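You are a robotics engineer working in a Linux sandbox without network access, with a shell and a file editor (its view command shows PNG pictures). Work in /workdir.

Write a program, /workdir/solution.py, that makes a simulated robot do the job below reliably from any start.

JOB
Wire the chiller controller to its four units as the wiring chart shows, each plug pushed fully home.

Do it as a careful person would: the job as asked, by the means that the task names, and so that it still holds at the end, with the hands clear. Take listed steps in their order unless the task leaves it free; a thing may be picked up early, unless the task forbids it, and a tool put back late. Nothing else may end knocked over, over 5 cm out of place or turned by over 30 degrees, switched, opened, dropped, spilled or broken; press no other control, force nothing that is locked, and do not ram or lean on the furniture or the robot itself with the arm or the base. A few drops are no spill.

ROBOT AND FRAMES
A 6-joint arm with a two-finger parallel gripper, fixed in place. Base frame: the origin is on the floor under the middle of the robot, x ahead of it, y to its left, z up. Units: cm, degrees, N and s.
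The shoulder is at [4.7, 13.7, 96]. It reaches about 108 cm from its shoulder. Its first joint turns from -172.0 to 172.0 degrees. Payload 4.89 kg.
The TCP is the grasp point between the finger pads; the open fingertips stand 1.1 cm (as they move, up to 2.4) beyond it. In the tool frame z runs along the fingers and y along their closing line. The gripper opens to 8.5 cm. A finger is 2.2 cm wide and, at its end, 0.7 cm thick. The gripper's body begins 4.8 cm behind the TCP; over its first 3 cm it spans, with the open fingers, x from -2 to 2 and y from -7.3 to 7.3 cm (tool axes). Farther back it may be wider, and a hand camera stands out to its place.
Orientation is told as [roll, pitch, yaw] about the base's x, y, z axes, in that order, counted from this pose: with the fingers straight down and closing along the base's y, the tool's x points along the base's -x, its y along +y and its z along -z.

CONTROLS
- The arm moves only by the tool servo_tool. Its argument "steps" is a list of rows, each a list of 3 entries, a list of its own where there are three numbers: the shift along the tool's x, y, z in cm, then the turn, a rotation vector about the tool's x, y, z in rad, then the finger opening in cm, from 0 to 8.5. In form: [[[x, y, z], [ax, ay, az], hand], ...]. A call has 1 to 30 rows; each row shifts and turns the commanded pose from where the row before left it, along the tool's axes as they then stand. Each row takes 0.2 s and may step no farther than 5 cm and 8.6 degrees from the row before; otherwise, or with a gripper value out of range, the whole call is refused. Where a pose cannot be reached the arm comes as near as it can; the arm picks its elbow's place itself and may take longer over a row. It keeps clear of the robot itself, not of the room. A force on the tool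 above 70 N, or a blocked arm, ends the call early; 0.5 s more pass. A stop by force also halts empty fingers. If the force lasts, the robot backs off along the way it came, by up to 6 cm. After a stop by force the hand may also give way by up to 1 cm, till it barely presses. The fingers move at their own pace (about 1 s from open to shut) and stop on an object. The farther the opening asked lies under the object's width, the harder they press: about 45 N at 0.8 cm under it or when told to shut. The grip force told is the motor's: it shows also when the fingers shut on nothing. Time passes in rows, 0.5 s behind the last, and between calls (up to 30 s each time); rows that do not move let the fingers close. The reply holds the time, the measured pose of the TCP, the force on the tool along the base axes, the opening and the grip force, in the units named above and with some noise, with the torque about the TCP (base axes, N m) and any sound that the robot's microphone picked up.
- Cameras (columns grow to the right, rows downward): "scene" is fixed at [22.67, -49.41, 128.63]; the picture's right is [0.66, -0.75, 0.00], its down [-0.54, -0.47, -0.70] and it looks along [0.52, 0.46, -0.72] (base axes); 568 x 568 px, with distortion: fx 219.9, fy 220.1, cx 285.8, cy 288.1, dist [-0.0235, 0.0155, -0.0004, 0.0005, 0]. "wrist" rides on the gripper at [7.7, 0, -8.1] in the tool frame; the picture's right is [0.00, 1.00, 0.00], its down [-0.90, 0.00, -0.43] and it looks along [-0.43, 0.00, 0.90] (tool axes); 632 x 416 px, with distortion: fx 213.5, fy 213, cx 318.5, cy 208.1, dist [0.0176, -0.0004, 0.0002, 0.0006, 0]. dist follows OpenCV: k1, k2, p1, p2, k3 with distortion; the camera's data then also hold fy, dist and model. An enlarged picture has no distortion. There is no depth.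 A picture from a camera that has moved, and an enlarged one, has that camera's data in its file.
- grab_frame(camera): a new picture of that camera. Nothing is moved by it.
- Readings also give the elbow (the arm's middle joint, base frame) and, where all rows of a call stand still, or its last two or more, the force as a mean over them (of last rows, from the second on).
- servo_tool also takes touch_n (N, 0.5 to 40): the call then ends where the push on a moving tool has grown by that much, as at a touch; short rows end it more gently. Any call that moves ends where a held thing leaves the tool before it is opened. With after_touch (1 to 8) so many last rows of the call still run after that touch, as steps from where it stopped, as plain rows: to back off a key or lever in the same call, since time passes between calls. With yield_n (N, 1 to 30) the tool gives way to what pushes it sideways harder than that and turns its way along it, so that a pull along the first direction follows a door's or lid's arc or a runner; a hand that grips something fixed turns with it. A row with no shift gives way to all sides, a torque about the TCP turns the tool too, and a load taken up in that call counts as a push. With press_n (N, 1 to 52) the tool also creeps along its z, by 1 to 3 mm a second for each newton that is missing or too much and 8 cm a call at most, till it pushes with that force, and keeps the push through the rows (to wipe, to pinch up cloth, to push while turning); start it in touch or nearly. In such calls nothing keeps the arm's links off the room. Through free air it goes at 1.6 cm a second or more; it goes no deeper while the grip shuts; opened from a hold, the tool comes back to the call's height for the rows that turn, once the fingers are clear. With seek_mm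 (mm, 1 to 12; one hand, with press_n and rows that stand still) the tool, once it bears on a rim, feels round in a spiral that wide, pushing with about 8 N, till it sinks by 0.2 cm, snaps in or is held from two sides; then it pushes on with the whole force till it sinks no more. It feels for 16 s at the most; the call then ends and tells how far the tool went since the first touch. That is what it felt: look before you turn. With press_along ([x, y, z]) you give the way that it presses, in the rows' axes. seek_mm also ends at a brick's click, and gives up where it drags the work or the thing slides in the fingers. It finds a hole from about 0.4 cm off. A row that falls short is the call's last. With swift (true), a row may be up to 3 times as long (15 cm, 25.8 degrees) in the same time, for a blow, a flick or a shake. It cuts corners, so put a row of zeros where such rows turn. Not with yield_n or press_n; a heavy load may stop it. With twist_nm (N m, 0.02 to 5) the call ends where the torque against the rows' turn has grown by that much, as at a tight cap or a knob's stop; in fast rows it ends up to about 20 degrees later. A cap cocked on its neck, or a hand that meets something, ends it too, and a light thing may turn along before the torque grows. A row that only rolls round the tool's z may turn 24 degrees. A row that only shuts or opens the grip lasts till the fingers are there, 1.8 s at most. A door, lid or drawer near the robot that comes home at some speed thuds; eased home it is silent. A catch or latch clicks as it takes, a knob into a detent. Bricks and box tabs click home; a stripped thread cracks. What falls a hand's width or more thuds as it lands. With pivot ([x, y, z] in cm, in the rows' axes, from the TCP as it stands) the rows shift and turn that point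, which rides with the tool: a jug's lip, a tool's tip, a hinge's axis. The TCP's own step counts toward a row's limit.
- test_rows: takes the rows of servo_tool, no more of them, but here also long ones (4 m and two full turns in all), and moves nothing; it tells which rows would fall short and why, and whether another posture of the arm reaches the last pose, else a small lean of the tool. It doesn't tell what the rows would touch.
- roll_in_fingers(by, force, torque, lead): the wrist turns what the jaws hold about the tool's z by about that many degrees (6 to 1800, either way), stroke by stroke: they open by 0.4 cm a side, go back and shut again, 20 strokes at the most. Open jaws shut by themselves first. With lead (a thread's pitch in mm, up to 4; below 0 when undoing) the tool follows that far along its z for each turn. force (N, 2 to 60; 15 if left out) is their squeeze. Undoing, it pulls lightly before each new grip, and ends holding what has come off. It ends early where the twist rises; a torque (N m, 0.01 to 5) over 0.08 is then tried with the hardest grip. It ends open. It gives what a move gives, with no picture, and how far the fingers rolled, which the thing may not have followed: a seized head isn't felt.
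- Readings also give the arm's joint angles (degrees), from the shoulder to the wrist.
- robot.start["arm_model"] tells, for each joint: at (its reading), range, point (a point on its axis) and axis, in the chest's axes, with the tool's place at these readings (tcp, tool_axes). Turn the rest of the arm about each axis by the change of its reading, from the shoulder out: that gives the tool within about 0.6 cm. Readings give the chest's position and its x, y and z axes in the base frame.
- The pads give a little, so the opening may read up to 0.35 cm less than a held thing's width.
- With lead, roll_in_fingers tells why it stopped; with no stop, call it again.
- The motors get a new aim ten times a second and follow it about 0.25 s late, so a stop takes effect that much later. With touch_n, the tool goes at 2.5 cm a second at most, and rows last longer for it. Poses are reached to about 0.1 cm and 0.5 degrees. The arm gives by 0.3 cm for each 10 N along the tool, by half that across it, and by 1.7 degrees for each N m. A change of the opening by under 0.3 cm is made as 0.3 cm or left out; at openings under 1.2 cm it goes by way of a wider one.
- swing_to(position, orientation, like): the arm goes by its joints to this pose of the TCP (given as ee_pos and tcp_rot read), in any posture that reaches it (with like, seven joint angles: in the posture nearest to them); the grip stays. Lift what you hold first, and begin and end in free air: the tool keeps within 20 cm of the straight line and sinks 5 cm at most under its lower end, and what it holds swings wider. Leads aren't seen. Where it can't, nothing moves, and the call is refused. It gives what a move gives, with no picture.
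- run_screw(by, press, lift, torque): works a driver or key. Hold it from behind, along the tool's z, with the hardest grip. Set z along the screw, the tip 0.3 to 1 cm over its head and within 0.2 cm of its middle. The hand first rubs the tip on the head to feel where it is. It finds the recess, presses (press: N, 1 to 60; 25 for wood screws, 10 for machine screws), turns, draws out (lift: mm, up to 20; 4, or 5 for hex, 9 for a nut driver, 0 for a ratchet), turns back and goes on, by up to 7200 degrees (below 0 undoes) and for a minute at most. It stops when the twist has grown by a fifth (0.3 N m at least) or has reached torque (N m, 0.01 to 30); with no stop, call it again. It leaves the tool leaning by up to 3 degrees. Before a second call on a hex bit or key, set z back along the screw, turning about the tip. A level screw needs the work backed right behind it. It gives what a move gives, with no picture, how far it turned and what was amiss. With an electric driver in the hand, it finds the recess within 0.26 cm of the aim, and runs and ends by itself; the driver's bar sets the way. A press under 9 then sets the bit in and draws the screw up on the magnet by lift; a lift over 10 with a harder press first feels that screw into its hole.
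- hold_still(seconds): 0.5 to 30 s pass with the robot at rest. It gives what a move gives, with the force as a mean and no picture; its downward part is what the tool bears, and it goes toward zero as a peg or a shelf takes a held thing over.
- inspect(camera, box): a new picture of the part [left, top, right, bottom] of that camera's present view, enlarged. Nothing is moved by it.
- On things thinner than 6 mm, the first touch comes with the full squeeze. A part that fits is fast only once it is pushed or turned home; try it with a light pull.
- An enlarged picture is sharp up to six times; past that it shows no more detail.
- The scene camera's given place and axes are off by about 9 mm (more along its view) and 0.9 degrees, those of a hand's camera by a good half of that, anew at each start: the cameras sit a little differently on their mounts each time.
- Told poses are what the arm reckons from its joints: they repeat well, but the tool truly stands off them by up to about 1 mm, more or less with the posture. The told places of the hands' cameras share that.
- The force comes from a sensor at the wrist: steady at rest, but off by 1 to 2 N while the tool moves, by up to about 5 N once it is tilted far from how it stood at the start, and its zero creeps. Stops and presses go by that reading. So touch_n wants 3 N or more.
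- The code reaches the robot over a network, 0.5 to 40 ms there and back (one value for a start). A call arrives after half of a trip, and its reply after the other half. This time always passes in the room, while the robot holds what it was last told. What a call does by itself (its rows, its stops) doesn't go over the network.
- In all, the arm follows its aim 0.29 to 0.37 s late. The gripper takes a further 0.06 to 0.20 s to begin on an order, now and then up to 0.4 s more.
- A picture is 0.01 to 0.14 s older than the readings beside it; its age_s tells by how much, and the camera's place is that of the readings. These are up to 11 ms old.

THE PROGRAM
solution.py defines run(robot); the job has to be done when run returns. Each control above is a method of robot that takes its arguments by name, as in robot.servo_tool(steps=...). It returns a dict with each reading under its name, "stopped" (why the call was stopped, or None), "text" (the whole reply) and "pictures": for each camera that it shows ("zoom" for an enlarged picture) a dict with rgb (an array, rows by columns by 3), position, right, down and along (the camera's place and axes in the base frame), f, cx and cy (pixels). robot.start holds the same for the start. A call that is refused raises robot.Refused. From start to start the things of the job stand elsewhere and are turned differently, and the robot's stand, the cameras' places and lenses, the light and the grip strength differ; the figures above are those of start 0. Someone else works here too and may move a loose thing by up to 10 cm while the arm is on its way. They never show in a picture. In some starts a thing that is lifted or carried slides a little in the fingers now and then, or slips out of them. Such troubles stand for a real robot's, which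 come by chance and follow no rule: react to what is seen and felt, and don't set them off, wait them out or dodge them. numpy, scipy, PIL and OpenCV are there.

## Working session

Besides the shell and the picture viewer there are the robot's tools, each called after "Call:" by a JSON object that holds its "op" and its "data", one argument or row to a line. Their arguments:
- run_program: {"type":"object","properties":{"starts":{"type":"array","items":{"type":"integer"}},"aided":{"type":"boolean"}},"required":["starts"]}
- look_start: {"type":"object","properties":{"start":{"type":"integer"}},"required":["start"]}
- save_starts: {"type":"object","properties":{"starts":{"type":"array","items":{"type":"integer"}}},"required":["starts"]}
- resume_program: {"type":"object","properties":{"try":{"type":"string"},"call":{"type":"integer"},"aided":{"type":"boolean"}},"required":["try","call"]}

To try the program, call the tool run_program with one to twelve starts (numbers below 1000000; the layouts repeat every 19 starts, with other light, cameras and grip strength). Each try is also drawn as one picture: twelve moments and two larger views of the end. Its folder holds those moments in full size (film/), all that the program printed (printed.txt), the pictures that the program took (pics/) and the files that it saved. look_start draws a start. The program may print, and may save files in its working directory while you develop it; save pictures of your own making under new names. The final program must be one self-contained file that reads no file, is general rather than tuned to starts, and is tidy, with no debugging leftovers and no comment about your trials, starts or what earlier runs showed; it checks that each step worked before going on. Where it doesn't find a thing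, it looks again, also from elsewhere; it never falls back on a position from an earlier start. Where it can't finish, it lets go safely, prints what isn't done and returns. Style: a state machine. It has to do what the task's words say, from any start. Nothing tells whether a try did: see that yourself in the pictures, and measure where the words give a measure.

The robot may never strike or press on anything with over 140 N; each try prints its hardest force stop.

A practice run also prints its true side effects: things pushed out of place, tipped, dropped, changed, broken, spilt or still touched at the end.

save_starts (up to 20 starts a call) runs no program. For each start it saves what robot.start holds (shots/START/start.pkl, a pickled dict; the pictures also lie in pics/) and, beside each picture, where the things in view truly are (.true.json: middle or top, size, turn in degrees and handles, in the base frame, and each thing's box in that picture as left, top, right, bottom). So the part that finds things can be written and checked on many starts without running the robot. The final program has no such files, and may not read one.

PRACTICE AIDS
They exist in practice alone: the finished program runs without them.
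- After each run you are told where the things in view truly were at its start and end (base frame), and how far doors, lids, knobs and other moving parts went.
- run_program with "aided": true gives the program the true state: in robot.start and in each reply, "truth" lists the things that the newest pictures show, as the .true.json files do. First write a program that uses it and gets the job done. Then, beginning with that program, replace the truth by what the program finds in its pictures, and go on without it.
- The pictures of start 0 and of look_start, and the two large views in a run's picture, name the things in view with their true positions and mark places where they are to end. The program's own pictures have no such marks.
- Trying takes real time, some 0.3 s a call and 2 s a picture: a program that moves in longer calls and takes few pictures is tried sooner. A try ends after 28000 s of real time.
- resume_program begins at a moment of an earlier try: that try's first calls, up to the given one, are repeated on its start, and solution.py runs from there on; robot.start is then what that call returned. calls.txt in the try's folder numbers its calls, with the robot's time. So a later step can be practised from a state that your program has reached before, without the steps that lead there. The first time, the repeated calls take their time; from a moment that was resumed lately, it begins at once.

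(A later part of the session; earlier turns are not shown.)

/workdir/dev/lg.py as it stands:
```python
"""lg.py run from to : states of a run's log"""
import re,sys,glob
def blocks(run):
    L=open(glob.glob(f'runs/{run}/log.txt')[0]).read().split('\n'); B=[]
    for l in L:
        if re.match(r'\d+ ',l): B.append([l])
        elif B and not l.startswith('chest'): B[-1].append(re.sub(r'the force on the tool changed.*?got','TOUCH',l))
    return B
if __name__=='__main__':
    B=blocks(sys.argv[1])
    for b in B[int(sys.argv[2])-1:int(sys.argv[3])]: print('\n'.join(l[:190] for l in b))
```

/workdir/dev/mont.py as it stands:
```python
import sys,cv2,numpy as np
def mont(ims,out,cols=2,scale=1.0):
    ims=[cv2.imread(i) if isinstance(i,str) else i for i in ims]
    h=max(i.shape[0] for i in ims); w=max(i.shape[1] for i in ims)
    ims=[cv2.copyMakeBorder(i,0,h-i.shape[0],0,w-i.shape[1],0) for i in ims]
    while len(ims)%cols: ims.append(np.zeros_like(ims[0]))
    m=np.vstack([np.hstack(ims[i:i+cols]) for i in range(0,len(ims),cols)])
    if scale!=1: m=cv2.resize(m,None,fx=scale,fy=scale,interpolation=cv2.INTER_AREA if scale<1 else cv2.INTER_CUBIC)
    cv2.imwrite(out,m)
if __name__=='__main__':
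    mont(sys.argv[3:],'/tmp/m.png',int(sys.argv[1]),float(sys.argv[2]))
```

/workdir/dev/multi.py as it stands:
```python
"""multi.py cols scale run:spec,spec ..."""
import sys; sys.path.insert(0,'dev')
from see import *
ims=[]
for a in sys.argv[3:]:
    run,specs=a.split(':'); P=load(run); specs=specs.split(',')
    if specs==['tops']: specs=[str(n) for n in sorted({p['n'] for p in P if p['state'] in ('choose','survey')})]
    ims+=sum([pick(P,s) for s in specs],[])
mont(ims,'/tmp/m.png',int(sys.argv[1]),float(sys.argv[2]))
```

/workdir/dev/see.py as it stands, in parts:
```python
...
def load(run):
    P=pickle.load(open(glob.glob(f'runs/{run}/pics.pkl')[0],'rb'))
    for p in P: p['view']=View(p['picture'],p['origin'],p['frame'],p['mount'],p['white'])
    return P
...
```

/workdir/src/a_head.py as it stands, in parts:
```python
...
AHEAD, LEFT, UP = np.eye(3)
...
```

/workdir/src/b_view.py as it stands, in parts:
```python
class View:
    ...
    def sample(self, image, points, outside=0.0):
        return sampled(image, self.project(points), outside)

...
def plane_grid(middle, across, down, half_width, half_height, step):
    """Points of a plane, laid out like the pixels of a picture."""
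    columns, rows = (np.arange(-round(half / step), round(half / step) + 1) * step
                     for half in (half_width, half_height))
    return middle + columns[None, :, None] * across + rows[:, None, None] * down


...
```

Call:
{"op": "run_program", "data": {
  "starts": [100,101,102,103,104,105,106,107,108,109],
  "aided": true
}}

```text
start 100: the program ran to its end; ended at 1033 s after 428 calls; force stops 0; side effects: none; picture: runs/018_start100/film.png
truly, at the start (base frame, cm): red lead middle [29.2, -44.0, 74.3]; red plug middle [38.7, -53.1, 74.8], turned -147.0 degrees; red plug middle [33.6, -56.3, 74.8], turned -147.0 degrees; blue lead middle [36.0, -34.6, 74.3]; blue plug middle [48.8, -37.3, 74.8], turned -115.0 degrees; blue plug middle [46.3, -42.7, 74.8], turned -115.0 degrees; yellow lead middle [64.3, -17.8, 74.3]; yellow plug middle [77.4, -18.5, 74.8], turned -106.0 degrees; yellow plug middle [75.7, -24.3, 74.8], turned -106.0 degrees; green lead middle [52.4, -20.5, 74.3]; green plug middle [64.3, -25.8, 74.8], turned -127.0 degrees; green plug middle [60.7, -30.5, 74.8], turned -127.0 degrees
truly, at the end (base frame, cm): red lead middle [57.0, -28.5, 76.0]; red plug middle [55.4, -44.9, 77.0], turned -136.0 degrees; red plug middle [72.8, -27.5, 76.9], turned -31.0 degrees; blue lead middle [63.9, -21.5, 75.4]; blue plug middle [81.3, -19.1, 77.0], turned -135.0 degrees; blue plug middle [61.7, -38.7, 77.0], turned -136.0 degrees; yellow lead middle [48.2, -36.4, 75.2]; yellow plug middle [64.7, -35.6, 77.0], turned -135.0 degrees; yellow plug middle [47.3, -53.0, 77.0], turned -135.0 degrees; green lead middle [41.5, -44.8, 76.1]; green plug middle [38.9, -61.5, 77.0], turned 119.0 degrees; green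 plug middle [58.5, -41.8, 77.0], turned -135.0 degrees; cracked impeller middle [115.7, -13.8, 75.4], turned -135.0 degrees; scrap tray middle [105.4, 8.4, 75.5], turned -135.0 degrees
CHECK -0.01/0.9 0.02/1.0 -0.01/1.0 0.01/1.0 0.00/1.0 0.04/1.0 0.02/0.8 0.02/1.0
PUSH 23 13 28 20 16 18 12 12
SUMMARY filled 8 {} cpu 30

start 101: the program ran to its end; ended at 1090 s after 470 calls; force stops 0; side effects: none; picture: runs/018_start101/film.png
truly, at the start (base frame, cm): red lead middle [33.7, -53.1, 74.3]; red plug middle [43.0, -62.4, 74.8], turned -148.0 degrees; red plug middle [37.9, -65.5, 74.8], turned -148.0 degrees; blue lead middle [46.3, -44.6, 74.3]; blue plug middle [57.3, -51.7, 74.8], turned -136.0 degrees; blue plug middle [53.0, -55.9, 74.8], turned -136.0 degrees; yellow lead middle [64.2, -22.1, 74.5]; yellow plug middle [77.1, -23.7, 74.8], turned -111.0 degrees; yellow plug middle [75.3, -29.4, 74.9], turned -113.0 degrees; green lead middle [69.4, -25.0, 74.3]; green plug middle [74.4, -37.1, 74.8], turned -172.0 degrees; green plug middle [68.4, -37.9, 74.8], turned -170.0 degrees
truly, at the end (base frame, cm): red lead middle [65.5, -35.5, 75.9]; red plug middle [62.5, -52.0, 77.0], turned -136.0 degrees; blue lead middle [70.4, -29.1, 76.8]; blue plug middle [68.7, -45.8, 77.0], turned -135.0 degrees; yellow lead middle [55.5, -43.2, 75.7]; yellow plug middle [71.8, -42.7, 77.0], turned -135.0 degrees; yellow plug middle [54.4, -60.1, 77.0], turned -135.0 degrees; green lead middle [48.4, -51.2, 75.4]; green plug middle [65.6, -48.9, 77.0], turned -135.0 degrees; green plug middle [45.9, -68.6, 76.9], turned -135.0 degrees; wiring chart middle [81.1, -71.2, 87.3], turned -135.0 degrees
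CHECK -0.00/1.0 -0.04/0.7 -0.00/1.0 -0.04/1.0 -0.04/1.0 -0.03/1.0 0.01/1.0 -0.18/1.0 0.01/1.0 -0.02/0.7 -0.01/1.0 -0.03/1.0 -0.02/1.0 -0.04/1.0 -0.02/1.0 -0.09/1.0
PUSH 22 20 15 25 14 11 25 20
SUMMARY filled 8 {} cpu 33

start 102: the program ran to its end; ended at 1563 s after 598 calls; force stops 0; side effects: none; picture: runs/018_start102/film.png
truly, at the start (base frame, cm): red lead middle [34.6, -38.0, 74.3]; red plug middle [46.0, -44.5, 74.8], turned -133.0 degrees; red plug middle [41.9, -48.9, 74.8], turned -133.0 degrees; blue lead middle [55.9, -24.5, 74.4]; blue plug middle [64.2, -34.2, 74.8], turned -159.0 degrees; blue plug middle [58.6, -36.3, 74.8], turned -159.0 degrees; yellow lead middle [75.9, 0.1, 74.3]; yellow plug middle [88.0, -4.9, 74.8], turned -126.0 degrees; yellow plug middle [84.5, -9.8, 74.8], turned -126.0 degrees; green lead middle [49.0, -18.2, 74.3]; green plug middle [61.8, -20.6, 74.8], turned -114.0 degrees; green plug middle [59.4, -26.1, 74.8], turned -114.0 degrees
truly, at the end (base frame, cm): red lead middle [63.0, -21.7, 75.0]; red plug middle [79.8, -20.5, 77.0], turned -134.0 degrees; red plug middle [62.4, -37.8, 76.9], turned -135.0 degrees; blue lead middle [72.6, -16.8, 76.0]; blue plug middle [88.4, -12.0, 77.0], turned 45.0 degrees; blue plug middle [68.7, -31.6, 77.0], turned -46.0 degrees; yellow lead middle [55.1, -29.4, 75.5]; yellow plug middle [71.8, -28.6, 77.0], turned -134.0 degrees; yellow plug middle [54.4, -45.9, 77.0], turned -135.0 degrees; green lead middle [48.1, -37.5, 75.4]; green plug middle [45.9, -54.4, 77.0], turned 44.0 degrees; green plug middle [65.5, -34.8, 77.0], turned -133.0 degrees; wiring chart middle [84.8, -51.2, 87.3], turned -139.0 degrees; cracked impeller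 middle [122.8, -6.8, 75.4], turned -135.0 degrees; scrap tray middle [112.5, 15.5, 75.5], turned -135.0 degrees
CHECK -0.01/1.0 -0.02/1.0 -0.12/0.9 -0.07/1.0 -0.03/1.0 -0.00/1.0 -0.04/1.0 -0.00/1.0
PUSH 23 22 22 22 18 25 18 13
SUMMARY filled 8 {"a plug can't be gripped": 1, "the fingers don't get to a plug": 1, "the plugs can't be laid clear": 1} cpu 48

start 103: the program ran to its end; ended at 1094 s after 454 calls; force stops 0; side effects: none; picture: runs/018_start103/film.png
truly, at the start (base frame, cm): red lead middle [31.7, -44.6, 74.3]; red plug middle [43.6, -50.2, 74.8], turned -129.0 degrees; red plug middle [39.8, -54.9, 74.8], turned -129.0 degrees; blue lead middle [53.5, -29.9, 74.3]; blue plug middle [63.4, -38.4, 74.8], turned -144.0 degrees; blue plug middle [58.6, -41.9, 74.8], turned -144.0 degrees; yellow lead middle [68.7, -11.7, 74.3]; yellow plug middle [77.6, -21.3, 74.8], turned -150.0 degrees; yellow plug middle [72.4, -24.3, 74.8], turned -150.0 degrees; green lead middle [64.4, -30.0, 74.3]; green plug middle [75.6, -36.6, 74.8], turned -134.0 degrees; green plug middle [71.4, -40.9, 74.8], turned -134.0 degrees
truly, at the end (base frame, cm): red lead middle [66.7, -31.9, 75.3]; red plug middle [83.4, -31.1, 77.0], turned -135.0 degrees; red plug middle [66.0, -48.5, 77.0], turned -135.0 degrees; blue lead middle [74.5, -25.1, 75.4]; blue plug middle [91.8, -22.5, 77.0], turned -135.0 degrees; blue plug middle [72.2, -42.2, 76.9], turned 154.0 degrees; yellow lead middle [60.5, -41.8, 75.3]; yellow plug middle [58.0, -56.5, 77.0], turned -135.0 degrees; yellow plug middle [75.3, -39.2, 77.0], turned -133.0 degrees; green lead middle [54.0, -49.5, 75.8]; green plug middle [49.5, -65.0, 77.0], turned -135.0 degrees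; green plug middle [69.1, -45.4, 77.0], turned -109.0 degrees; cracked impeller middle [126.3, -17.4, 75.4], turned -135.0 degrees; wiring chart middle [85.0, -65.0, 87.3], turned -141.0 degrees
CHECK 0.04/1.0 0.00/1.0 0.01/1.0 0.00/1.0 -0.06/0.8 -0.00/1.0 0.03/1.0 -0.05/1.0
PUSH 14 17 16 22 17 17 23 20
SUMMARY filled 8 {} cpu 33

start 104: the program ran to its end; ended at 1128 s after 453 calls; force stops 0; side effects: none; picture: runs/018_start104/film.png
truly, at the start (base frame, cm): red lead middle [30.5, -47.0, 74.3]; red plug middle [42.8, -51.4, 74.8], turned -123.0 degrees; red plug middle [39.6, -56.5, 74.8], turned -123.0 degrees; blue lead middle [48.7, -23.3, 74.3]; blue plug middle [58.8, -31.6, 74.8], turned -143.0 degrees; blue plug middle [54.0, -35.2, 74.8], turned -143.0 degrees; yellow lead middle [79.8, -13.1, 74.3]; yellow plug middle [85.9, -24.7, 74.8], turned -166.0 degrees; yellow plug middle [80.0, -26.2, 74.8], turned -166.0 degrees; green lead middle [69.3, -20.9, 74.3]; green plug middle [76.5, -31.8, 74.8], turned -160.0 degrees; green plug middle [70.9, -33.9, 74.8], turned -160.0 degrees
truly, at the end (base frame, cm): red lead middle [63.2, -28.4, 75.2]; red plug middle [79.9, -27.6, 77.0], turned -135.0 degrees; red plug middle [62.5, -44.9, 77.0], turned -135.0 degrees; blue lead middle [71.7, -21.6, 76.2]; blue plug middle [68.7, -38.7, 77.0], turned -136.0 degrees; blue plug middle [88.3, -19.1, 76.9], turned -41.0 degrees; yellow lead middle [55.3, -36.2, 75.8]; yellow plug middle [71.8, -35.6, 77.0], turned -135.0 degrees; green lead middle [48.8, -44.9, 75.9]; green plug middle [65.6, -41.9, 77.0], turned 46.0 degrees; cracked impeller middle [122.8, -13.9, 75.4], turned -135.0 degrees; wiring chart middle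 [81.9, -58.6, 87.3], turned -140.0 degrees; scrap tray middle [112.5, 8.4, 75.5], turned -135.0 degrees
CHECK -0.03/0.7 -0.05/1.0 -0.02/1.0 -0.02/1.0 0.01/1.0 0.02/1.0 0.01/1.0 -0.03/0.7
PUSH 14 23 24 15 17 22 14 15
SUMMARY filled 8 {} cpu 30

start 105: the program ran to its end; ended at 1069 s after 456 calls; force stops 0; side effects: none; picture: runs/018_start105/film.png
truly, at the start (base frame, cm): red lead middle [45.0, -34.0, 74.3]; red plug middle [53.8, -43.7, 74.8], turned -150.0 degrees; red plug middle [48.6, -46.6, 74.8], turned -152.0 degrees; blue lead middle [50.7, -27.7, 74.4]; blue plug middle [64.1, -29.1, 74.8], turned -109.0 degrees; blue plug middle [61.4, -34.4, 74.8], turned -106.0 degrees; yellow lead middle [63.3, 1.8, 74.3]; yellow plug middle [72.5, -7.4, 74.8], turned -148.0 degrees; yellow plug middle [67.4, -10.6, 74.8], turned -148.0 degrees; green lead middle [66.0, -12.9, 74.3]; green plug middle [77.0, -20.8, 74.8], turned -163.0 degrees; green plug middle [71.3, -22.5, 74.8], turned -163.0 degrees
truly, at the end (base frame, cm): red lead middle [63.4, -21.2, 75.1]; red plug middle [79.9, -20.5, 77.0], turned -135.0 degrees; red plug middle [62.5, -37.9, 77.0], turned -135.0 degrees; blue lead middle [71.0, -14.4, 75.5]; blue plug middle [88.4, -12.0, 77.0], turned -135.0 degrees; blue plug middle [68.7, -31.6, 77.0], turned -135.0 degrees; yellow lead middle [55.4, -30.2, 76.1]; yellow plug middle [54.4, -45.9, 76.9], turned 148.0 degrees; yellow plug middle [71.8, -28.6, 77.0], turned -134.0 degrees; green lead middle [49.3, -37.8, 76.7]; green plug middle [65.6, -34.8, 77.0], turned -135.0 degrees; wiring chart middle [86.1, -46.5, 87.3], turned -134.0 degrees; cracked impeller middle [122.8, -6.8, 75.4], turned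 -135.0 degrees; scrap tray middle [112.5, 15.5, 75.5], turned -135.0 degrees
CHECK 0.04/1.0 -0.08/0.8 0.01/1.0 0.02/1.0 0.01/1.0 -0.02/1.0 0.02/1.0 0.01/1.0
PUSH 24 17 25 23 22 15 17 14
SUMMARY filled 8 {"the plugs don't go home": 1} cpu 31

start 106: the program ran to its end; ended at 1024 s after 450 calls; force stops 0; side effects: none; picture: runs/018_start106/film.png
truly, at the start (base frame, cm): red lead middle [41.2, -31.4, 74.3]; red plug middle [52.5, -38.1, 74.8], turned -134.0 degrees; red plug middle [48.3, -42.4, 74.8], turned -134.0 degrees; blue lead middle [56.5, -11.2, 74.3]; blue plug middle [63.8, -22.1, 74.8], turned -160.0 degrees; blue plug middle [58.2, -24.2, 74.8], turned -160.0 degrees; yellow lead middle [68.6, 3.6, 74.3]; yellow plug middle [80.7, -1.5, 74.8], turned -126.0 degrees; yellow plug middle [77.2, -6.3, 74.8], turned -126.0 degrees; green lead middle [66.1, -6.4, 74.3]; green plug middle [74.9, -16.1, 74.8], turned -151.0 degrees; green plug middle [69.7, -19.0, 74.8], turned -151.0 degrees
truly, at the end (base frame, cm): red lead middle [62.6, -15.4, 75.4]; red plug middle [79.9, -13.4, 77.0], turned -134.0 degrees; red plug middle [62.4, -30.8, 76.9], turned -135.0 degrees; blue lead middle [71.0, -7.4, 76.0]; blue plug middle [68.7, -24.6, 76.9], turned 133.0 degrees; blue plug middle [88.3, -5.0, 77.0], turned 45.0 degrees; yellow lead middle [55.3, -22.2, 75.4]; yellow plug middle [71.8, -21.5, 77.0], turned -135.0 degrees; yellow plug middle [54.4, -38.9, 77.0], turned -135.0 degrees; green lead middle [48.3, -30.1, 75.9]; green plug middle [45.9, -47.4, 77.0], turned 45.0 degrees; green plug middle [65.6, -27.7, 76.9], turned 108.0 degrees; wiring chart middle [93.1, -38.7, 87.3], turned -134.0 degrees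; cracked impeller middle [122.8, 0.3, 75.4], turned -135.0 degrees; scrap tray middle [112.5, 22.5, 75.5], turned -135.0 degrees
CHECK 0.03/1.0 0.04/1.0 -0.04/1.0 -0.05/0.7 -0.08/0.7 -0.02/1.0 -0.01/1.0 0.04/1.0
PUSH 20 17 15 17 13 15 20 11
SUMMARY filled 8 {'the leads keep snagging': 1} cpu 32

start 107: the program ran to its end; ended at 968 s after 423 calls; force stops 0; side effects: none; picture: runs/018_start107/film.png
truly, at the start (base frame, cm): red lead middle [34.8, -34.9, 74.3]; red plug middle [47.9, -34.0, 74.8], turned -99.0 degrees; red plug middle [46.9, -39.9, 74.8], turned -99.0 degrees; blue lead middle [55.9, -16.1, 74.3]; blue plug middle [64.0, -26.4, 74.8], turned -155.0 degrees; blue plug middle [58.5, -28.9, 74.8], turned -155.0 degrees; yellow lead middle [72.7, 4.0, 74.3]; yellow plug middle [81.6, -5.7, 74.8], turned -151.0 degrees; yellow plug middle [76.3, -8.6, 74.8], turned -151.0 degrees; green lead middle [68.6, -11.5, 74.3]; green plug middle [78.1, -20.5, 74.8], turned -147.0 degrees; green plug middle [73.0, -23.8, 74.8], turned -147.0 degrees
truly, at the end (base frame, cm): red lead middle [66.5, -18.0, 75.2]; red plug middle [83.4, -17.0, 77.0], turned -135.0 degrees; red plug middle [66.0, -34.3, 76.9], turned -136.0 degrees; blue lead middle [74.6, -10.9, 76.1]; blue plug middle [72.2, -28.1, 76.9], turned 126.0 degrees; blue plug middle [91.9, -8.5, 77.0], turned 45.0 degrees; yellow lead middle [58.7, -25.8, 75.4]; yellow plug middle [75.3, -25.0, 77.0], turned -135.0 degrees; yellow plug middle [57.9, -42.4, 77.0], turned -135.0 degrees; green lead middle [51.9, -33.6, 75.3]; green plug middle [69.1, -31.2, 76.9], turned -134.0 degrees; wiring chart middle [90.1, -45.5, 87.3], turned -142.0 degrees; cracked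 impeller middle [126.3, -3.3, 75.4], turned -135.0 degrees; scrap tray middle [116.0, 19.0, 75.5], turned -135.0 degrees
CHECK 0.01/1.0 0.04/1.0 -0.03/0.9 -0.02/0.9 -0.02/0.8 0.02/1.0 0.08/1.0 0.06/1.0
PUSH 16 20 17 12 18 12 24 10
SUMMARY filled 8 {} cpu 27

start 108: the program ran to its end; ended at 1121 s after 451 calls; force stops 0; side effects: none; picture: runs/018_start108/film.png
truly, at the start (base frame, cm): red lead middle [53.5, -32.6, 74.3]; red plug middle [62.3, -42.3, 74.8], turned -151.0 degrees; red plug middle [57.0, -45.2, 74.8], turned -151.0 degrees; blue lead middle [61.1, -21.4, 74.3]; blue plug middle [73.6, -25.3, 74.8], turned -121.0 degrees; blue plug middle [70.6, -30.5, 74.8], turned -121.0 degrees; yellow lead middle [77.1, -1.4, 74.4]; yellow plug middle [88.0, -6.9, 74.8], turned -128.0 degrees; yellow plug middle [85.8, -12.0, 74.8], turned -132.0 degrees; green lead middle [73.0, -3.3, 74.4]; green plug middle [80.2, -14.6, 74.8], turned -168.0 degrees; green plug middle [74.1, -16.0, 74.8], turned -152.0 degrees
truly, at the end (base frame, cm): red lead middle [75.4, -19.5, 75.6]; red plug middle [73.1, -34.3, 76.9], turned 161.0 degrees; red plug middle [90.5, -16.9, 76.9], turned -134.0 degrees; blue lead middle [81.7, -10.9, 75.4]; blue plug middle [99.0, -8.5, 77.0], turned -135.0 degrees; blue plug middle [79.3, -28.1, 77.0], turned -135.0 degrees; yellow lead middle [65.8, -26.5, 75.9]; yellow plug middle [65.0, -42.4, 76.9], turned 137.0 degrees; yellow plug middle [82.4, -25.0, 77.0], turned -135.0 degrees; green lead middle [59.8, -33.5, 75.6]; green plug middle [76.1, -31.2, 76.9], turned -48.0 degrees; wiring chart middle [97.0, -44.6, 87.3], turned -128.0 degrees
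CHECK -0.03/0.8 -0.03/0.7 -0.02/0.7 -0.06/0.7 0.05/1.0 -0.02/1.0 0.00/1.0 0.04/1.0
PUSH 14 21 22 19 11 22 8 13
SUMMARY filled 8 {"the plugs can't be laid clear": 1} cpu 33

start 109: the program ran to its end; ended at 1031 s after 442 calls; force stops 0; side effects: none; picture: runs/018_start109/film.png
truly, at the start (base frame, cm): red lead middle [39.4, -39.5, 74.3]; red plug middle [46.5, -50.5, 74.8], turned -161.0 degrees; red plug middle [40.8, -52.5, 74.8], turned -161.0 degrees; blue lead middle [56.5, -26.3, 74.3]; blue plug middle [62.6, -37.8, 74.8], turned -165.0 degrees; blue plug middle [56.8, -39.4, 74.8], turned -165.0 degrees; yellow lead middle [65.9, -18.9, 74.6]; yellow plug middle [78.2, -19.6, 74.8], turned -106.0 degrees; yellow plug middle [78.1, -25.1, 74.8], turned -114.0 degrees; green lead middle [64.4, -22.1, 74.6]; green plug middle [74.2, -30.7, 74.8], turned -150.0 degrees; green plug middle [69.1, -34.2, 74.8], turned -139.0 degrees
truly, at the end (base frame, cm): red lead middle [64.0, -28.4, 76.0]; red plug middle [62.5, -44.9, 77.0], turned -135.0 degrees; red plug middle [79.8, -27.6, 76.9], turned -24.0 degrees; blue lead middle [71.0, -21.6, 75.4]; blue plug middle [88.4, -19.1, 77.0], turned -135.0 degrees; blue plug middle [68.7, -38.7, 76.9], turned 144.0 degrees; yellow lead middle [55.3, -36.4, 75.2]; yellow plug middle [71.8, -35.6, 77.0], turned -134.0 degrees; green lead middle [48.5, -44.1, 75.5]; green plug middle [65.6, -41.8, 77.0], turned -135.0 degrees; green plug middle [45.9, -61.5, 77.1], turned -135.0 degrees; cracked impeller middle [122.8, -13.8, 75.4], turned -135.0 degrees; wiring chart middle [82.2, -60.4, 87.3], turned -130.0 degrees; scrap tray middle [112.5, 8.4, 75.5], turned -135.0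 degrees
CHECK -0.00/1.0 0.02/1.0 -0.03/1.0 -0.00/1.0 -0.10/0.7 -0.03/1.0 -0.09/0.7 0.01/1.0
PUSH 20 13 20 13 22 14 12 14
SUMMARY filled 8 {"the plugs can't be laid clear": 1} cpu 33
```

```bash
cd /workdir; python3 dev/cyc.py 018_start102 018_start101 018_start106; python3 dev/cyc.py -o 018_start105 018_start108 018_start109 018_start103 018_start104 018_start107 018_start100
```

```text
== 018_start102 19 cycles
   5 g(-12.0,-0.4|21,1)>aside{-25,16 -29,-6 -11,-21}
   13 g(-11.6,-21.0|-44,1)>aside{-25,21 -29,-2 -14,-19} g20/-22/0.2/3.5 z1.68/p11/c0.78 w1.68
   21 g(-14.1,-18.9|-48,0)>aside{-9,50 -29,38 -6,38}
   29 b(-8.1,8.8|-22,0)>aside{-25,-7 -29,16 -7,24}
   37 r(-8.4,-28.9|2,0)>S-7{-7,4 -24,-11 -2,-7}
   48 r(-8.2,0.9|17,0)>S18
   58 g(-11.2,48.8|59,-0)>S-2{-7,-26 -23,-10 -2,-2} z1.25/p-1/c0.91 w2.31 !a plug can't be gripped
   63 g(-6.3,38.5|11,-0)>S-2{-7,-26 -23,-10 -2,-2}
   74 g(-6.9,-22.8|-54,0)>S-30 aim[0.73 [0.13, 0.05, -0.04] [-0.3, -0.5, 0.6]]
   84 b(-7.6,23.9|20,0)>aside{-7,-37 -29,-29 -7,-21}
   92 y(-6.7,34.7|9,-0)>S7{-7,-12 -24,3 -2,7}
   103 y(-6.3,-8.1|-22,-0)>S-18 g20/0/0.55/3.2 z1.16/p-13/c0.97 pick_up:TOUCH !the fingers don't get to a
   108 y(-6.2,-8.2|-24,-0)>S-18 g10/0/0.08/2.2 PINCH PULL_OUT
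   114 b(-7.2,-20.5|12,0)>aside{-7,29 -29,21 -7,13}
   122 y(-18.8,-11.0|-52,-1)>S-18
   132 b(-8.4,28.0|-1,0)>S2{-7,26 -23,10 -2,2} w1.72
   143 b(-7.7,24.0|61,0)>S30
   153 b(-7.7,24.0|61,-0)>aside
== 018_start101 13 cycles
   5 y(-11.2,23.8|24,0)>aside{-7,49 -29,41 -7,33}
   13 g(-7.4,7.5|-35,0)>aside{-14,31 -29,14 -25,36}
   21 r(-8.0,-27.7|-13,0)>S-7{-7,18 -23,1 -2,-7}
   32 r(-7.8,15.1|47,0)>S18 w1.67
   42 b(-5.5,-16.1|-2,0)>S2{-7,24 -24,8 -2,2}
   53 b(-8.9,20.4|33,0)>S30
   63 y(-8.1,33.9|-35,0)>S7{-7,-12 -24,3 -2,7}
   74 y(-7.5,-8.2|-12,0)>S-18
   84 g(-14.3,28.8|32,1)>S-2{-7,-26 -23,-10 -2,-2}
   95 g(-7.8,-22.4|-33,0)>S-30 aim[0.65 [0.08, -0.05, -0.06] [-0.5, -1.1, -0.0]]
   105 g(-7.7,-22.5|-34,-0)>aside PUSH_AGAIN
   111 g(-1.6,-30.0|0,0)>aside
== 018_start106 13 cycles
   5 b(-9.3,-5.0|-25,1)>aside{-7,33 -29,41 -7,49}
   13 g(-4.8,6.8|-16,0)>aside{-9,-38 -29,-26 -25,-4}
   21 r(-3.3,-24.8|1,0)>S-7{-7,12 -24,-3 -2,-7}
   32 r(-8.4,8.6|26,0)>S18
   42 y(-9.5,27.0|9,0)>S7{-7,-12 -24,3 -2,7}
   53 y(-7.7,-7.6|-18,-0)>S-18 g20/0/0.55/3.2 carry:TOUCH !the leads keep snagging GIVE_UP_PLUG
   61 y(-8.7,-9.8|-30,0)>S-18 g20/0/0.2/2.5
   71 g(-7.3,-31.5|-20,0)>S-2{-7,-26 -23,-10 -2,-2} w1.72
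   82 g(-7.0,-25.2|-46,0)>S-30 aim[0.74 [0.14, 0.12, -0.04] [-0.3, -0.0, -0.5]]
   92 b(-9.5,33.2|-33,1)>S2{-7,26 -23,10 -2,2} w1.68 aim[0.97 [-0.05, 0.12, 0.08] [0.1, 3.7, -0.3]]
   103 b(-7.3,25.4|40,0)>S30
   113 b(-7.3,25.4|40,-0)>aside
== 018_start105 13 cycles
   53 y(-7.4,-8.7|-40,1)>S-18 g33/0/0.2/2.5 w1.68 !the plugs don't go home GIVE_UP_PLUG
   74 g(-7.3,-26.5|18,0)>S-2{-7,-26 -23,-10 -2,-2} aim[0.71 [0.03, -0.03, -0.05] [0.3, -2.4, -0.1]]
   85 g(-5.8,-26.8|-20,0)>S-30 z0.94/p7/c1.00
== 018_start108 13 cycles
   32 g(-10.2,7.8|-71,0)>aside{-18,-19 -29,-39 -6,-39} g10/0/0.08/2.2 PINCH
== 018_start109 13 cycles
   21 y(-5.8,17.2|77,-0)>S7{-7,-10 -24,5 -2,7} g10/0/0.08/2.2 PINCH PULL_OUT
   90 b(-8.1,46.6|25,-1)>S2{-7,26 -23,10 -2,2} w1.67 aim[0.83 [0.03, 0.01, -0.0] [-0.1, 4.2, -0.1]]
== 018_start103 13 cycles
== 018_start104 13 cycles
   71 y(-10.3,30.7|18,0)>S7{-7,-18 -23,-1 -2,7} aim[0.94 [0.05, -0.02, -0.04] [-0.1, -4.1, 0.7]]
   82 y(-5.7,-13.5|-32,0)>S-18 z1.07/p-8/c0.96
== 018_start107 12 cycles
   21 r(-11.0,-24.0|36,0)>S-7{-7,23 -21,5 -2,-7} aim[0.79 [-0.2, 0.04, -0.05] [-0.2, -5.2, -0.3]]
   42 g(-22.0,0.3|83,0)>S-2{-7,-26 -23,-10 -2,-2} aim[0.62 [-0.18, 0.03, -0.16] [0.2, -1.5, -0.2]]
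   53 g(-7.1,-22.3|-32,0)>S-30 aim[0.61 [0.07, 0.04, -0.04] [0.1, -0.7, -0.2]]
== 018_start100 12 cycles
```

```bash
cd /workdir && python3 dev/lg.py 018_start101 99 112; python3 dev/lg.py 018_start105 55 61; python3 dev/lg.py 018_start106 55 60; rm -f /tmp/m.png; python3 dev/multi.py 3 0.8 018_start102:5,13,21,29,58,84,103,114,122 018_start101:107.7 018_start105:55.1,58 018_start106:53,55.1,56
```

```text
99 carry call 387 t 971.7
   F [-0.13  0.88 -0.26] off [ 0.08  0.01 -0.02]
100 aim call 388 t 982.0
   fit g(-4.1,-30.0,2.90|-0,1) conf 0.65 d [ 0.08 -0.05 -0.06] [-0.5 -1.1 -0. ] err [ 0.01 -0.05  0.02] yaw -0 tilt 91
   socket seen [0.   0.01 0.02]
101 enter call 389 t 982.0
      gap 1.46 F [-0.4   0.83 -0.2 ] yz [-0.03 -0.02] w 1.6 
      gap 0.80 F [-0.78 -0.06 -1.47] yz [-0.   -0.01] w 1.6 
102 push_home call 391 t 985.8
      gap 0.70 F [-4.82  1.04 -0.26] yz [-0.03 -0.04] w 1.6 
      gap 0.60 F [-8.73  0.34 -0.16] yz [-0.03 -0.01] w 1.6 
      gap 0.51 F [-11.1   -0.22   0.94] yz [-0.02 -0.03] w 1.6 
      gap 0.44 F [-15.75   0.41   1.68] yz [-0.02 -0.03] w 1.6 
      gap 0.35 F [-19.64   0.85   2.17] yz [-0.02 -0.04] w 1.6 
   ! 397 None snap [-12.1, 12.3, 1.1]
      gap 0.05 F [-18.65   0.47   1.38] yz [-0.02 -0.03] w 1.6 
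      gap 0.05 F [-1.3  -0.14 -3.26] yz [-0.03 -0.02] w 1.6 
      gap 0.05 F [-0.74  0.29 -3.32] yz [-0.02 -0.02] w 1.6 
103 release call 399 t 997.6
104 rise call 401 t 1001.3
105 survey call 402 t 1006.4
106 choose call 410 t 1014.4
   loose 
   -> g(-7.7,-22.5,0.89|-34,-0) None None course None
107 check call 410 t 1014.4
108 push_again call 426 t 1029.7
      gap 0.19 F [0.37 1.29 0.19] yz [ 0.02 -0.  ] w 1.6 
   width 1.6 33.4 F [0.37 1.29 0.19] off [-0.   -0.01 -0.11]
      gap 0.18 F [-5.52  2.06  1.24] yz [0.02 0.01] w 1.6 
      gap 0.18 F [-8.95  0.52  1.67] yz [ 0.02 -0.  ] w 1.6 
      gap 0.18 F [-14.88   0.92   2.96] yz [0.02 0.  ] w 1.6 
      gap 0.06 F [-18.33   1.34   1.23] yz [0.04 0.02] w 1.6 
      gap 0.05 F [-25.09   2.13   1.85] yz [0.04 0.01] w 1.6 
      gap 0.05 F [-32.16   0.77   2.34] yz [0.03 0.  ] w 1.6 
      gap 0.04 F [-37.05   1.66   1.32] yz [ 0.04 -0.02] w 1.6 
      gap -0.04 F [-41.42   0.14   1.24] yz [ 0.02 -0.09] w 1.6 
      gap -0.09 F [-44.94   0.07   1.89] yz [ 0.02 -0.13] w 1.6 
      gap -0.22 F [-45.66  -0.52  -0.03] yz [ 0.04 -0.14] w 1.6 
      gap -0.21 F [-4.69 -1.13 -6.16] yz [ 0.03 -0.11] w 1.6 
      gap -0.21 F [-1.1  -1.62 -6.21] yz [ 0.03 -0.12] w 1.6 
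109 release call 443 t 1057.1
110 rise call 445 t 1061.2
111 survey call 446 t 1066.3
112 choose call 454 t 1074.3
   loose 
   -> g(-1.6,-30.0,2.97|0,0) None None course None
55 study call 224 t 575.3
   rest y(-7.4,-8.6,0.89|-41,1) conf 0.99 roll -7 err [-0.05 -0.07  0.13] yaw 38 tilt 90
    y(-7.4,-8.6,0.89|-41,1) {'front': 0.9, 'lean': 33, 'twist': 0, 'floor': 0.2, 'opening': 2.5}
56 pick_up call 228 t 580.8
   fit y(-7.4,-8.6,0.87|-41,1) conf 0.76 d [-0.    0.01 -0.02] [-1.1 -0.3 -0.5] err [-0.04 -0.06  0.11] yaw 38 tilt 90
   fit y(-7.4,-8.6,0.87|-42,1) conf 0.77 d [-0.06  0.01 -0.  ] [-2.   0.5 -0.4] err [-0.08 -0.02  0.11] yaw 37 tilt 90
   width 1.68 34.6 F [-1.75 -1.08 -0.27] off [-0.04 -0.01  0.05]
57 carry call 234 t 591.8
   F [-0.64 -1.51 -0.61] off [ 0.11 -0.02  0.06]
58 aim call 236 t 604.5
   fit y(-4.4,-18.1,3.07|0,-2) conf 0.88 d [-0.24 -0.03  0.  ] [0.1 2.4 0.1] err [-0.28 -0.03  0.22] yaw 91 tilt 92
   socket seen [0.   0.01 0.16]
59 enter call 237 t 604.5
      gap 1.43 F [-1.1  -1.48 -1.05] yz [ 0.01 -0.07] w 1.68 
      gap 1.02 F [-4.76 -1.72 -2.05] yz [-0.   -0.13] w 1.68 
60 push_home call 239 t 608.6
      gap 0.96 F [-7.91 -1.38 -1.24] yz [-0.   -0.14] w 1.68 
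      gap 0.88 F [-11.74  -2.17  -1.73] yz [-0.01 -0.12] w 1.68 
      gap 0.78 F [-16.58   0.15   0.6 ] yz [ 0.01 -0.13] w 1.68 
      gap 0.77 F [-4.53 -0.17 -1.74] yz [-0.   -0.14] w 1.68 
      gap 0.77 F [-0.85  1.15 -2.14] yz [ 0.01 -0.14] w 1.68 
      gap 3.54 F [-0.38 -1.17 -1.22] yz [-0.02 -0.04] w 1.68 
   SETBACK the plugs don't go home
61 give_up_plug call 245 t 618.7
55 study call 225 t 552.5
   rest y(-7.6,-7.6,0.89|-18,-0) conf 0.91 roll 1 err [0.06 0.16 0.1 ] yaw -1 tilt 90
    y(-7.6,-7.6,0.89|-18,-0) {'front': 0.9, 'lean': 20, 'twist': 0, 'floor': 0.55, 'opening': 3.2}
56 pick_up call 229 t 557.9
   fit y(-7.6,-7.6,0.88|-18,-0) conf 0.94 d [ 0.    0.   -0.01] [-0.2  0.2  0. ] err [0.06 0.16 0.09] yaw -1 tilt 90
   fit y(-7.6,-7.6,0.87|-18,-0) conf 1.00 d [ 0.01  0.   -0.01] [-0.6  0.1 -0.1] err [0.07 0.16 0.08] yaw -1 tilt 90
   width 1.6 34.0 F [-0.43  1.29  2.22] off [0.05 0.05 0.  ]
57 carry call 235 t 568.2
   ! 236 stopped in row 10: TOUCH None [0.4, 0.0, -1.2]
   width 1.6 33.4 F [ 0.19  0.21 -0.95] off [-0.01 -0.01 -0.03]
   SETBACK the leads keep snagging
   F [ 0.19  0.21 -0.95] off [-0.01 -0.01 -0.03]
58 give_up_plug call 237 t 573.7
59 lay_down call 238 t 577.1
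   ! 239 stopped in row 7: TOUCH None [-0.8, 0.8, 2.2]
60 rise call 240 t 580.6
```

View /tmp/m.png

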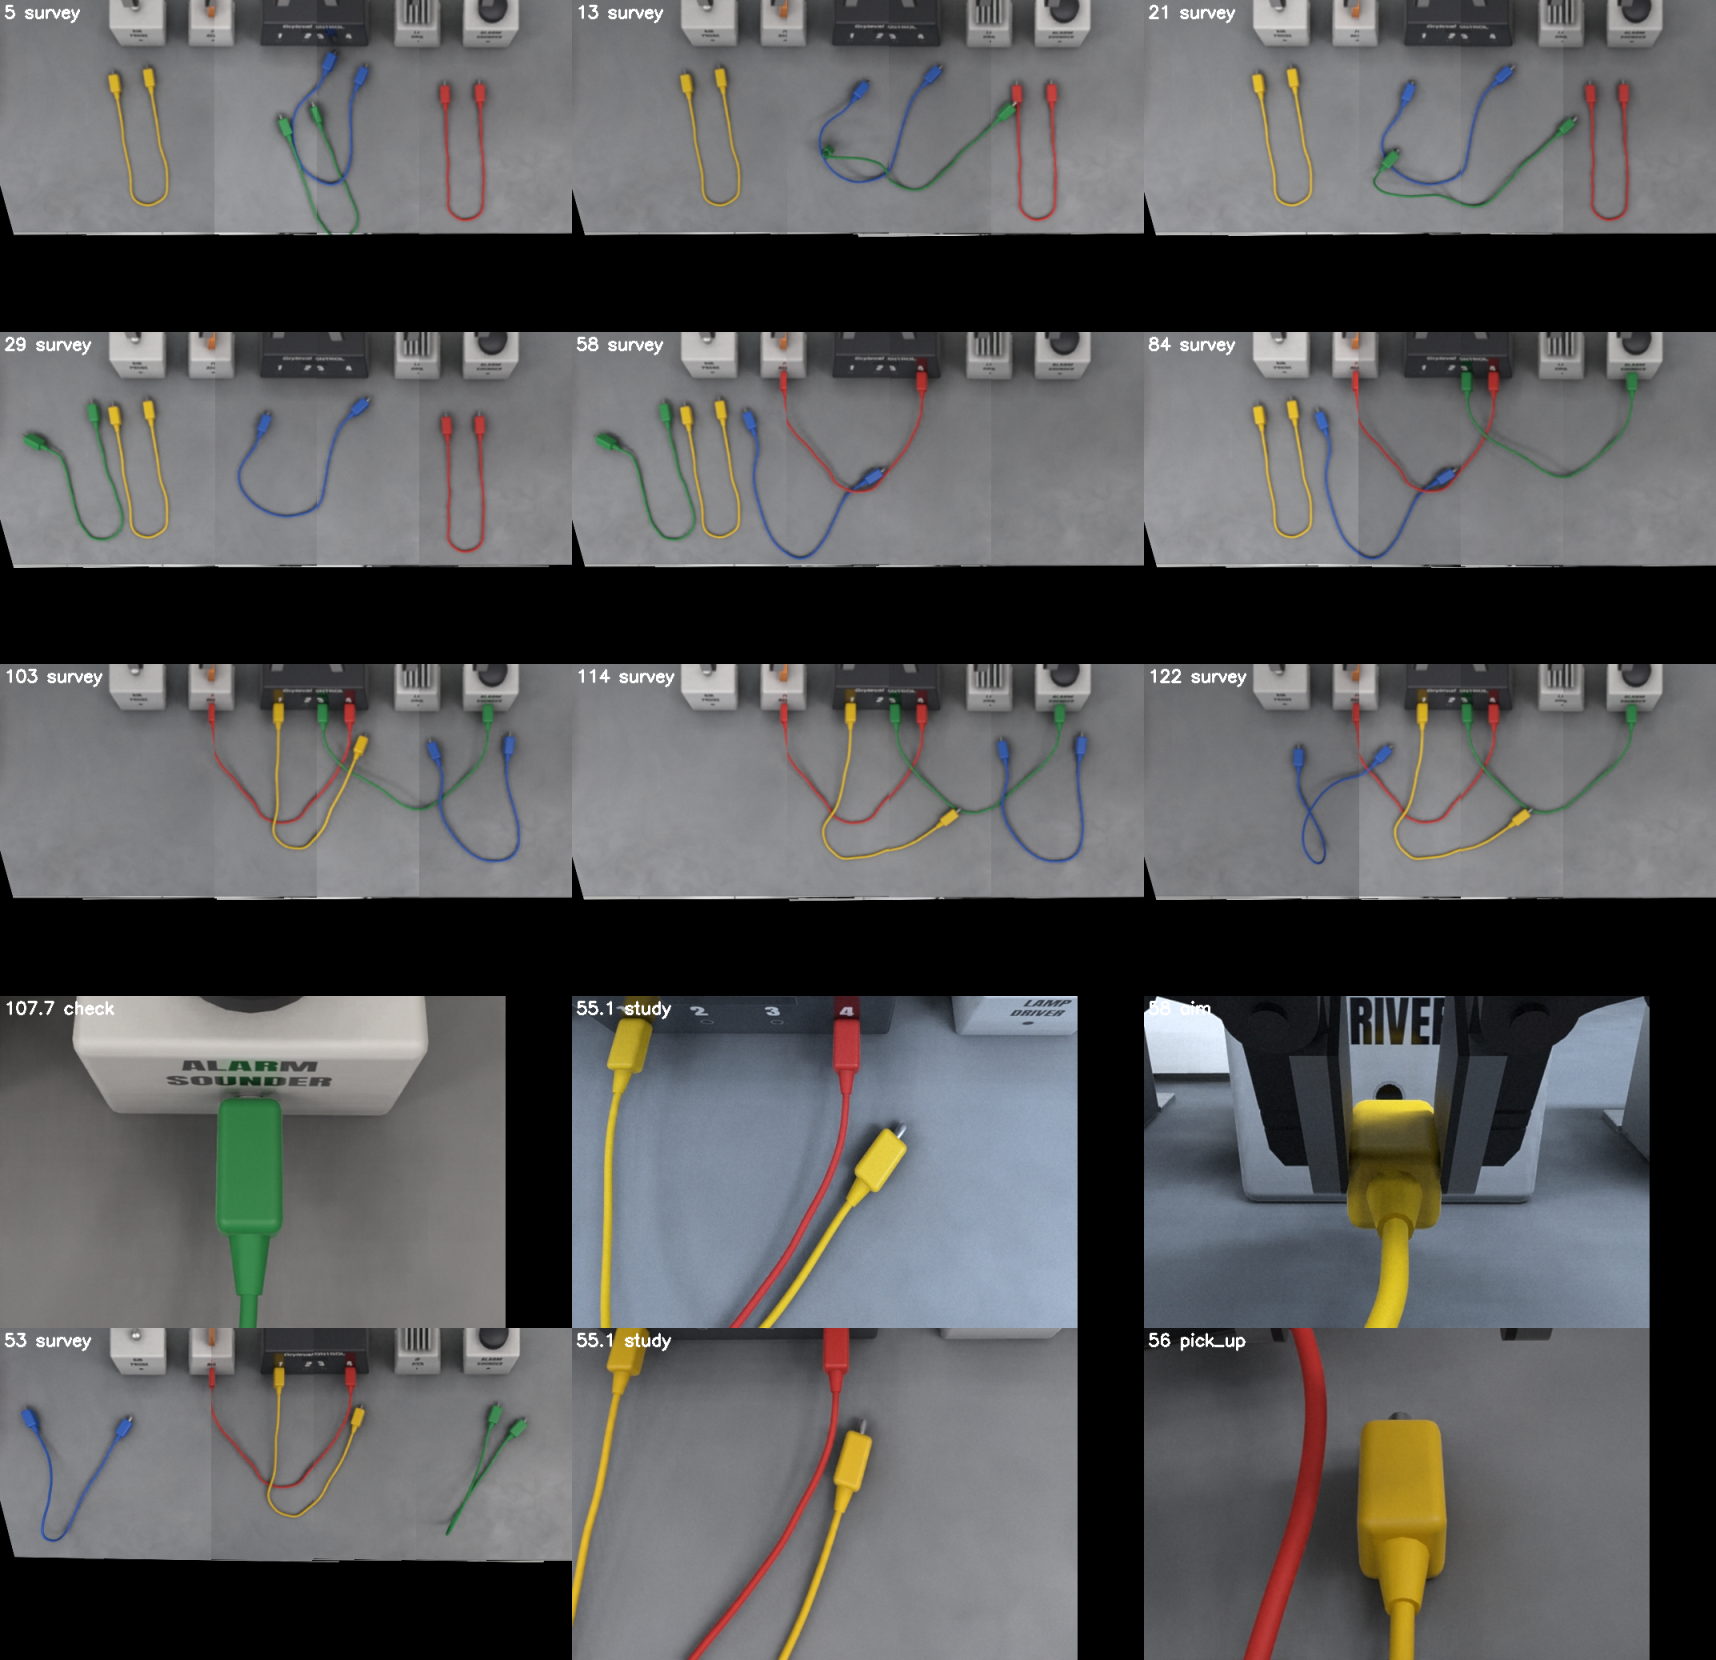

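```bash
cd /workdir && cat > dev/aimstat.py <<'EOF'
import sys,re,glob,numpy as np; sys.path.insert(0,'dev')
from lg import blocks
np.set_printoptions(precision=3,suppress=True,linewidth=170)
rows=[]
for d in sorted(sum([glob.glob('runs/'+p) for p in sys.argv[1:]],[])):
    run=d.split('/')[1]; B=blocks(run)
    for i,b in enumerate(B):
        if b[0].split()[1]=='aim' and i+2<len(B) and B[i+1][0].split()[1]=='enter':
            t='\n'.join(b); m=re.search(r'\|(\S+),(\S+)\) conf (\S+) d \[(.*?)\] \[(.*?)\] err \[(.*?)\]',t); s=re.search(r'socket seen \[(.*?)\]',t)
            if not m: continue
            e=B[i+1][-1]; w=float(re.search(r' w (\S+)',e)[1]); gap=float(re.search(r'gap (\S+)',e)[1])
            ok='snap' in '\n'.join(B[i+2])
            rows.append((run,b[0].split()[0],w,float(m[3]),float(m[2]),[float(x) for x in m[6].split()],[float(x) for x in s[1].split()],gap,ok))
W=np.array([r[2] for r in rows]); E=np.array([r[5] for r in rows]); S=np.array([r[6] for r in rows]); G=np.array([r[7] for r in rows]); C=np.array([r[3] for r in rows])
for name,m in (('upright',W<1.64),('rolled',W>=1.64)):
    print(name,m.sum(),'err',E[m].mean(0),E[m].std(0),'gap',G[m].mean().round(3),np.percentile(G[m],[50,90,100]),'conf',np.percentile(C[m],[0,10,50]))
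print('seen',np.percentile(S[:,1:],[0,2,10,50,90,98,100],axis=0).T, 'unseen',(np.abs(S).sum(1)==0).sum())
for r in rows:
    if r[7]>0.9 or not r[8] or np.abs(r[6]).max()>0.07: print(r)
EOF
python3 dev/aimstat.py '015_*' '016_*' '017_*' '018_*'
python3 - <<'EOF'
import sys; sys.path.insert(0,'dev')
from see import *
P=load('018_start101'); ims=[]
for n in (107,113):
    ps=[p for p in P if p['n']==n]
    for p in ps:
        if p['place'][1]<-15:
            v=p['view']; y=round(v.eye[1]/6)*6
            g=plane_grid(np.array([-1.0,y,3.0]),-LEFT,-AHEAD,2,3,0.01); im=np.clip(v.sample(v.rgb,g),0,255).astype(np.uint8)[...,::-1].copy()
            cv2.putText(im,f'{n} y{y}',(5,22),0,.7,(0,0,0),2); ims.append(im); print(n,v.eye)
mont(ims,'/tmp/m.png',4,1.0)
EOF
```

```text
upright 191 err [ 0.052  0.015 -0.022] [0.084 0.087 0.072] gap 0.822 [0.82 0.86 0.91] conf [0.6  0.76 0.86]
rolled 65 err [-0.126  0.005  0.082] [0.096 0.085 0.078] gap 0.894 [0.89 0.96 1.04] conf [0.71  0.774 0.84 ]
seen [[-0.06 -0.04 -0.02  0.    0.02  0.04  0.05]
 [-0.06 -0.04 -0.02  0.01  0.04  0.05  0.16]] unseen 21
('015_start1', '174', 1.73, 0.88, -3.0, [-0.14, 0.02, 0.01], [0.0, -0.01, -0.01], 0.91, True)
('015_start8', '90', 1.67, 0.87, -4.0, [-0.11, 0.07, 0.14], [0.0, -0.0, 0.04], 0.91, True)
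('016_start0', '45', 1.73, 0.78, -4.0, [-0.22, 0.06, 0.01], [0.0, -0.01, -0.0], 0.91, True)
('016_start0', '66', 1.73, 0.81, -3.0, [-0.29, 0.08, 0.02], [-0.0, -0.01, 0.03], 0.97, True)
('016_start0', '77', 1.68, 0.75, -4.0, [-0.35, 0.06, 0.03], [-0.0, 0.01, 0.03], 1.04, False)
('016_start2', '79', 1.72, 0.87, -2.0, [-0.14, 0.02, 0.2], [0.0, 0.02, 0.02], 0.93, True)
('016_start4', '79', 1.66, 0.8, -2.0, [-0.15, -0.0, 0.06], [0.0, -0.02, 0.04], 0.96, True)
('016_start5', '58', 1.72, 0.86, -4.0, [-0.14, -0.03, 0.15], [0.0, 0.0, -0.04], 0.93, True)
('016_start9', '87', 1.71, 0.78, -4.0, [-0.2, -0.07, 0.07], [0.0, 0.01, -0.06], 0.95, True)
('016_start9', '108', 1.71, 0.91, -5.0, [-0.39, -0.03, 0.17], [-0.0, -0.0, -0.03], 0.98, True)
('017_start12', '90', 1.68, 0.83, -4.0, [-0.12, 0.25, 0.24], [-0.0, -0.0, 0.03], 0.97, True)
('017_start13', '45', 1.68, 0.86, -1.0, [-0.21, -0.02, 0.03], [-0.0, 0.03, -0.03], 0.91, True)
('017_start13', '56', 1.68, 0.82, 4.0, [-0.24, 0.0, 0.16], [-0.0, 0.01, 0.0], 0.92, True)
('017_start13', '66', 1.68, 0.86, -4.0, [-0.15, 0.02, 0.09], [-0.0, 0.0, 0.01], 0.91, True)
('017_start15', '52', 1.6, 1.0, 1.0, [0.23, 0.1, -0.03], [-0.0, -0.0, 0.0], 0.91, True)
('017_start15', '81', 1.72, 0.93, -1.0, [-0.15, 0.09, 0.09], [0.0, -0.01, 0.03], 0.92, True)
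('017_start17', '29', 1.68, 0.77, -3.0, [-0.08, 0.13, 0.22], [-0.0, 0.01, -0.02], 0.91, True)
('017_start18', '37', 1.72, 0.78, -3.0, [-0.21, -0.01, 0.15], [-0.0, -0.02, -0.02], 0.92, True)
('018_start100', '58', 1.67, 0.81, -3.0, [-0.15, -0.03, 0.06], [0.0, 0.04, -0.01], 0.94, True)
('018_start103', '98', 1.68, 0.87, -1.0, [-0.24, -0.03, 0.04], [0.0, 0.01, 0.02], 0.94, True)
('018_start105', '58', 1.68, 0.88, -2.0, [-0.28, -0.03, 0.22], [0.0, 0.01, 0.16], 1.02, False)
('018_start106', '98', 1.68, 0.97, -3.0, [-0.19, 0.14, 0.19], [0.0, 0.0, 0.0], 0.96, True)
('018_start107', '90', 1.68, 0.93, -3.0, [-0.3, 0.04, 0.19], [-0.0, 0.0, -0.02], 0.99, True)
('018_start108', '45', 1.68, 0.83, -3.0, [-0.04, -0.2, 0.14], [0.0, 0.01, -0.02], 0.93, True)
('018_start108', '56', 1.72, 0.78, -2.0, [-0.12, -0.15, 0.27], [-0.0, 0.01, -0.0], 0.94, True)
107 [ -5.13 -17.89  30.99]
107 [ -5.11 -30.02  30.97]
113 [ -5.19 -17.87  31.  ]
113 [ -5.23 -29.89  30.95]
```

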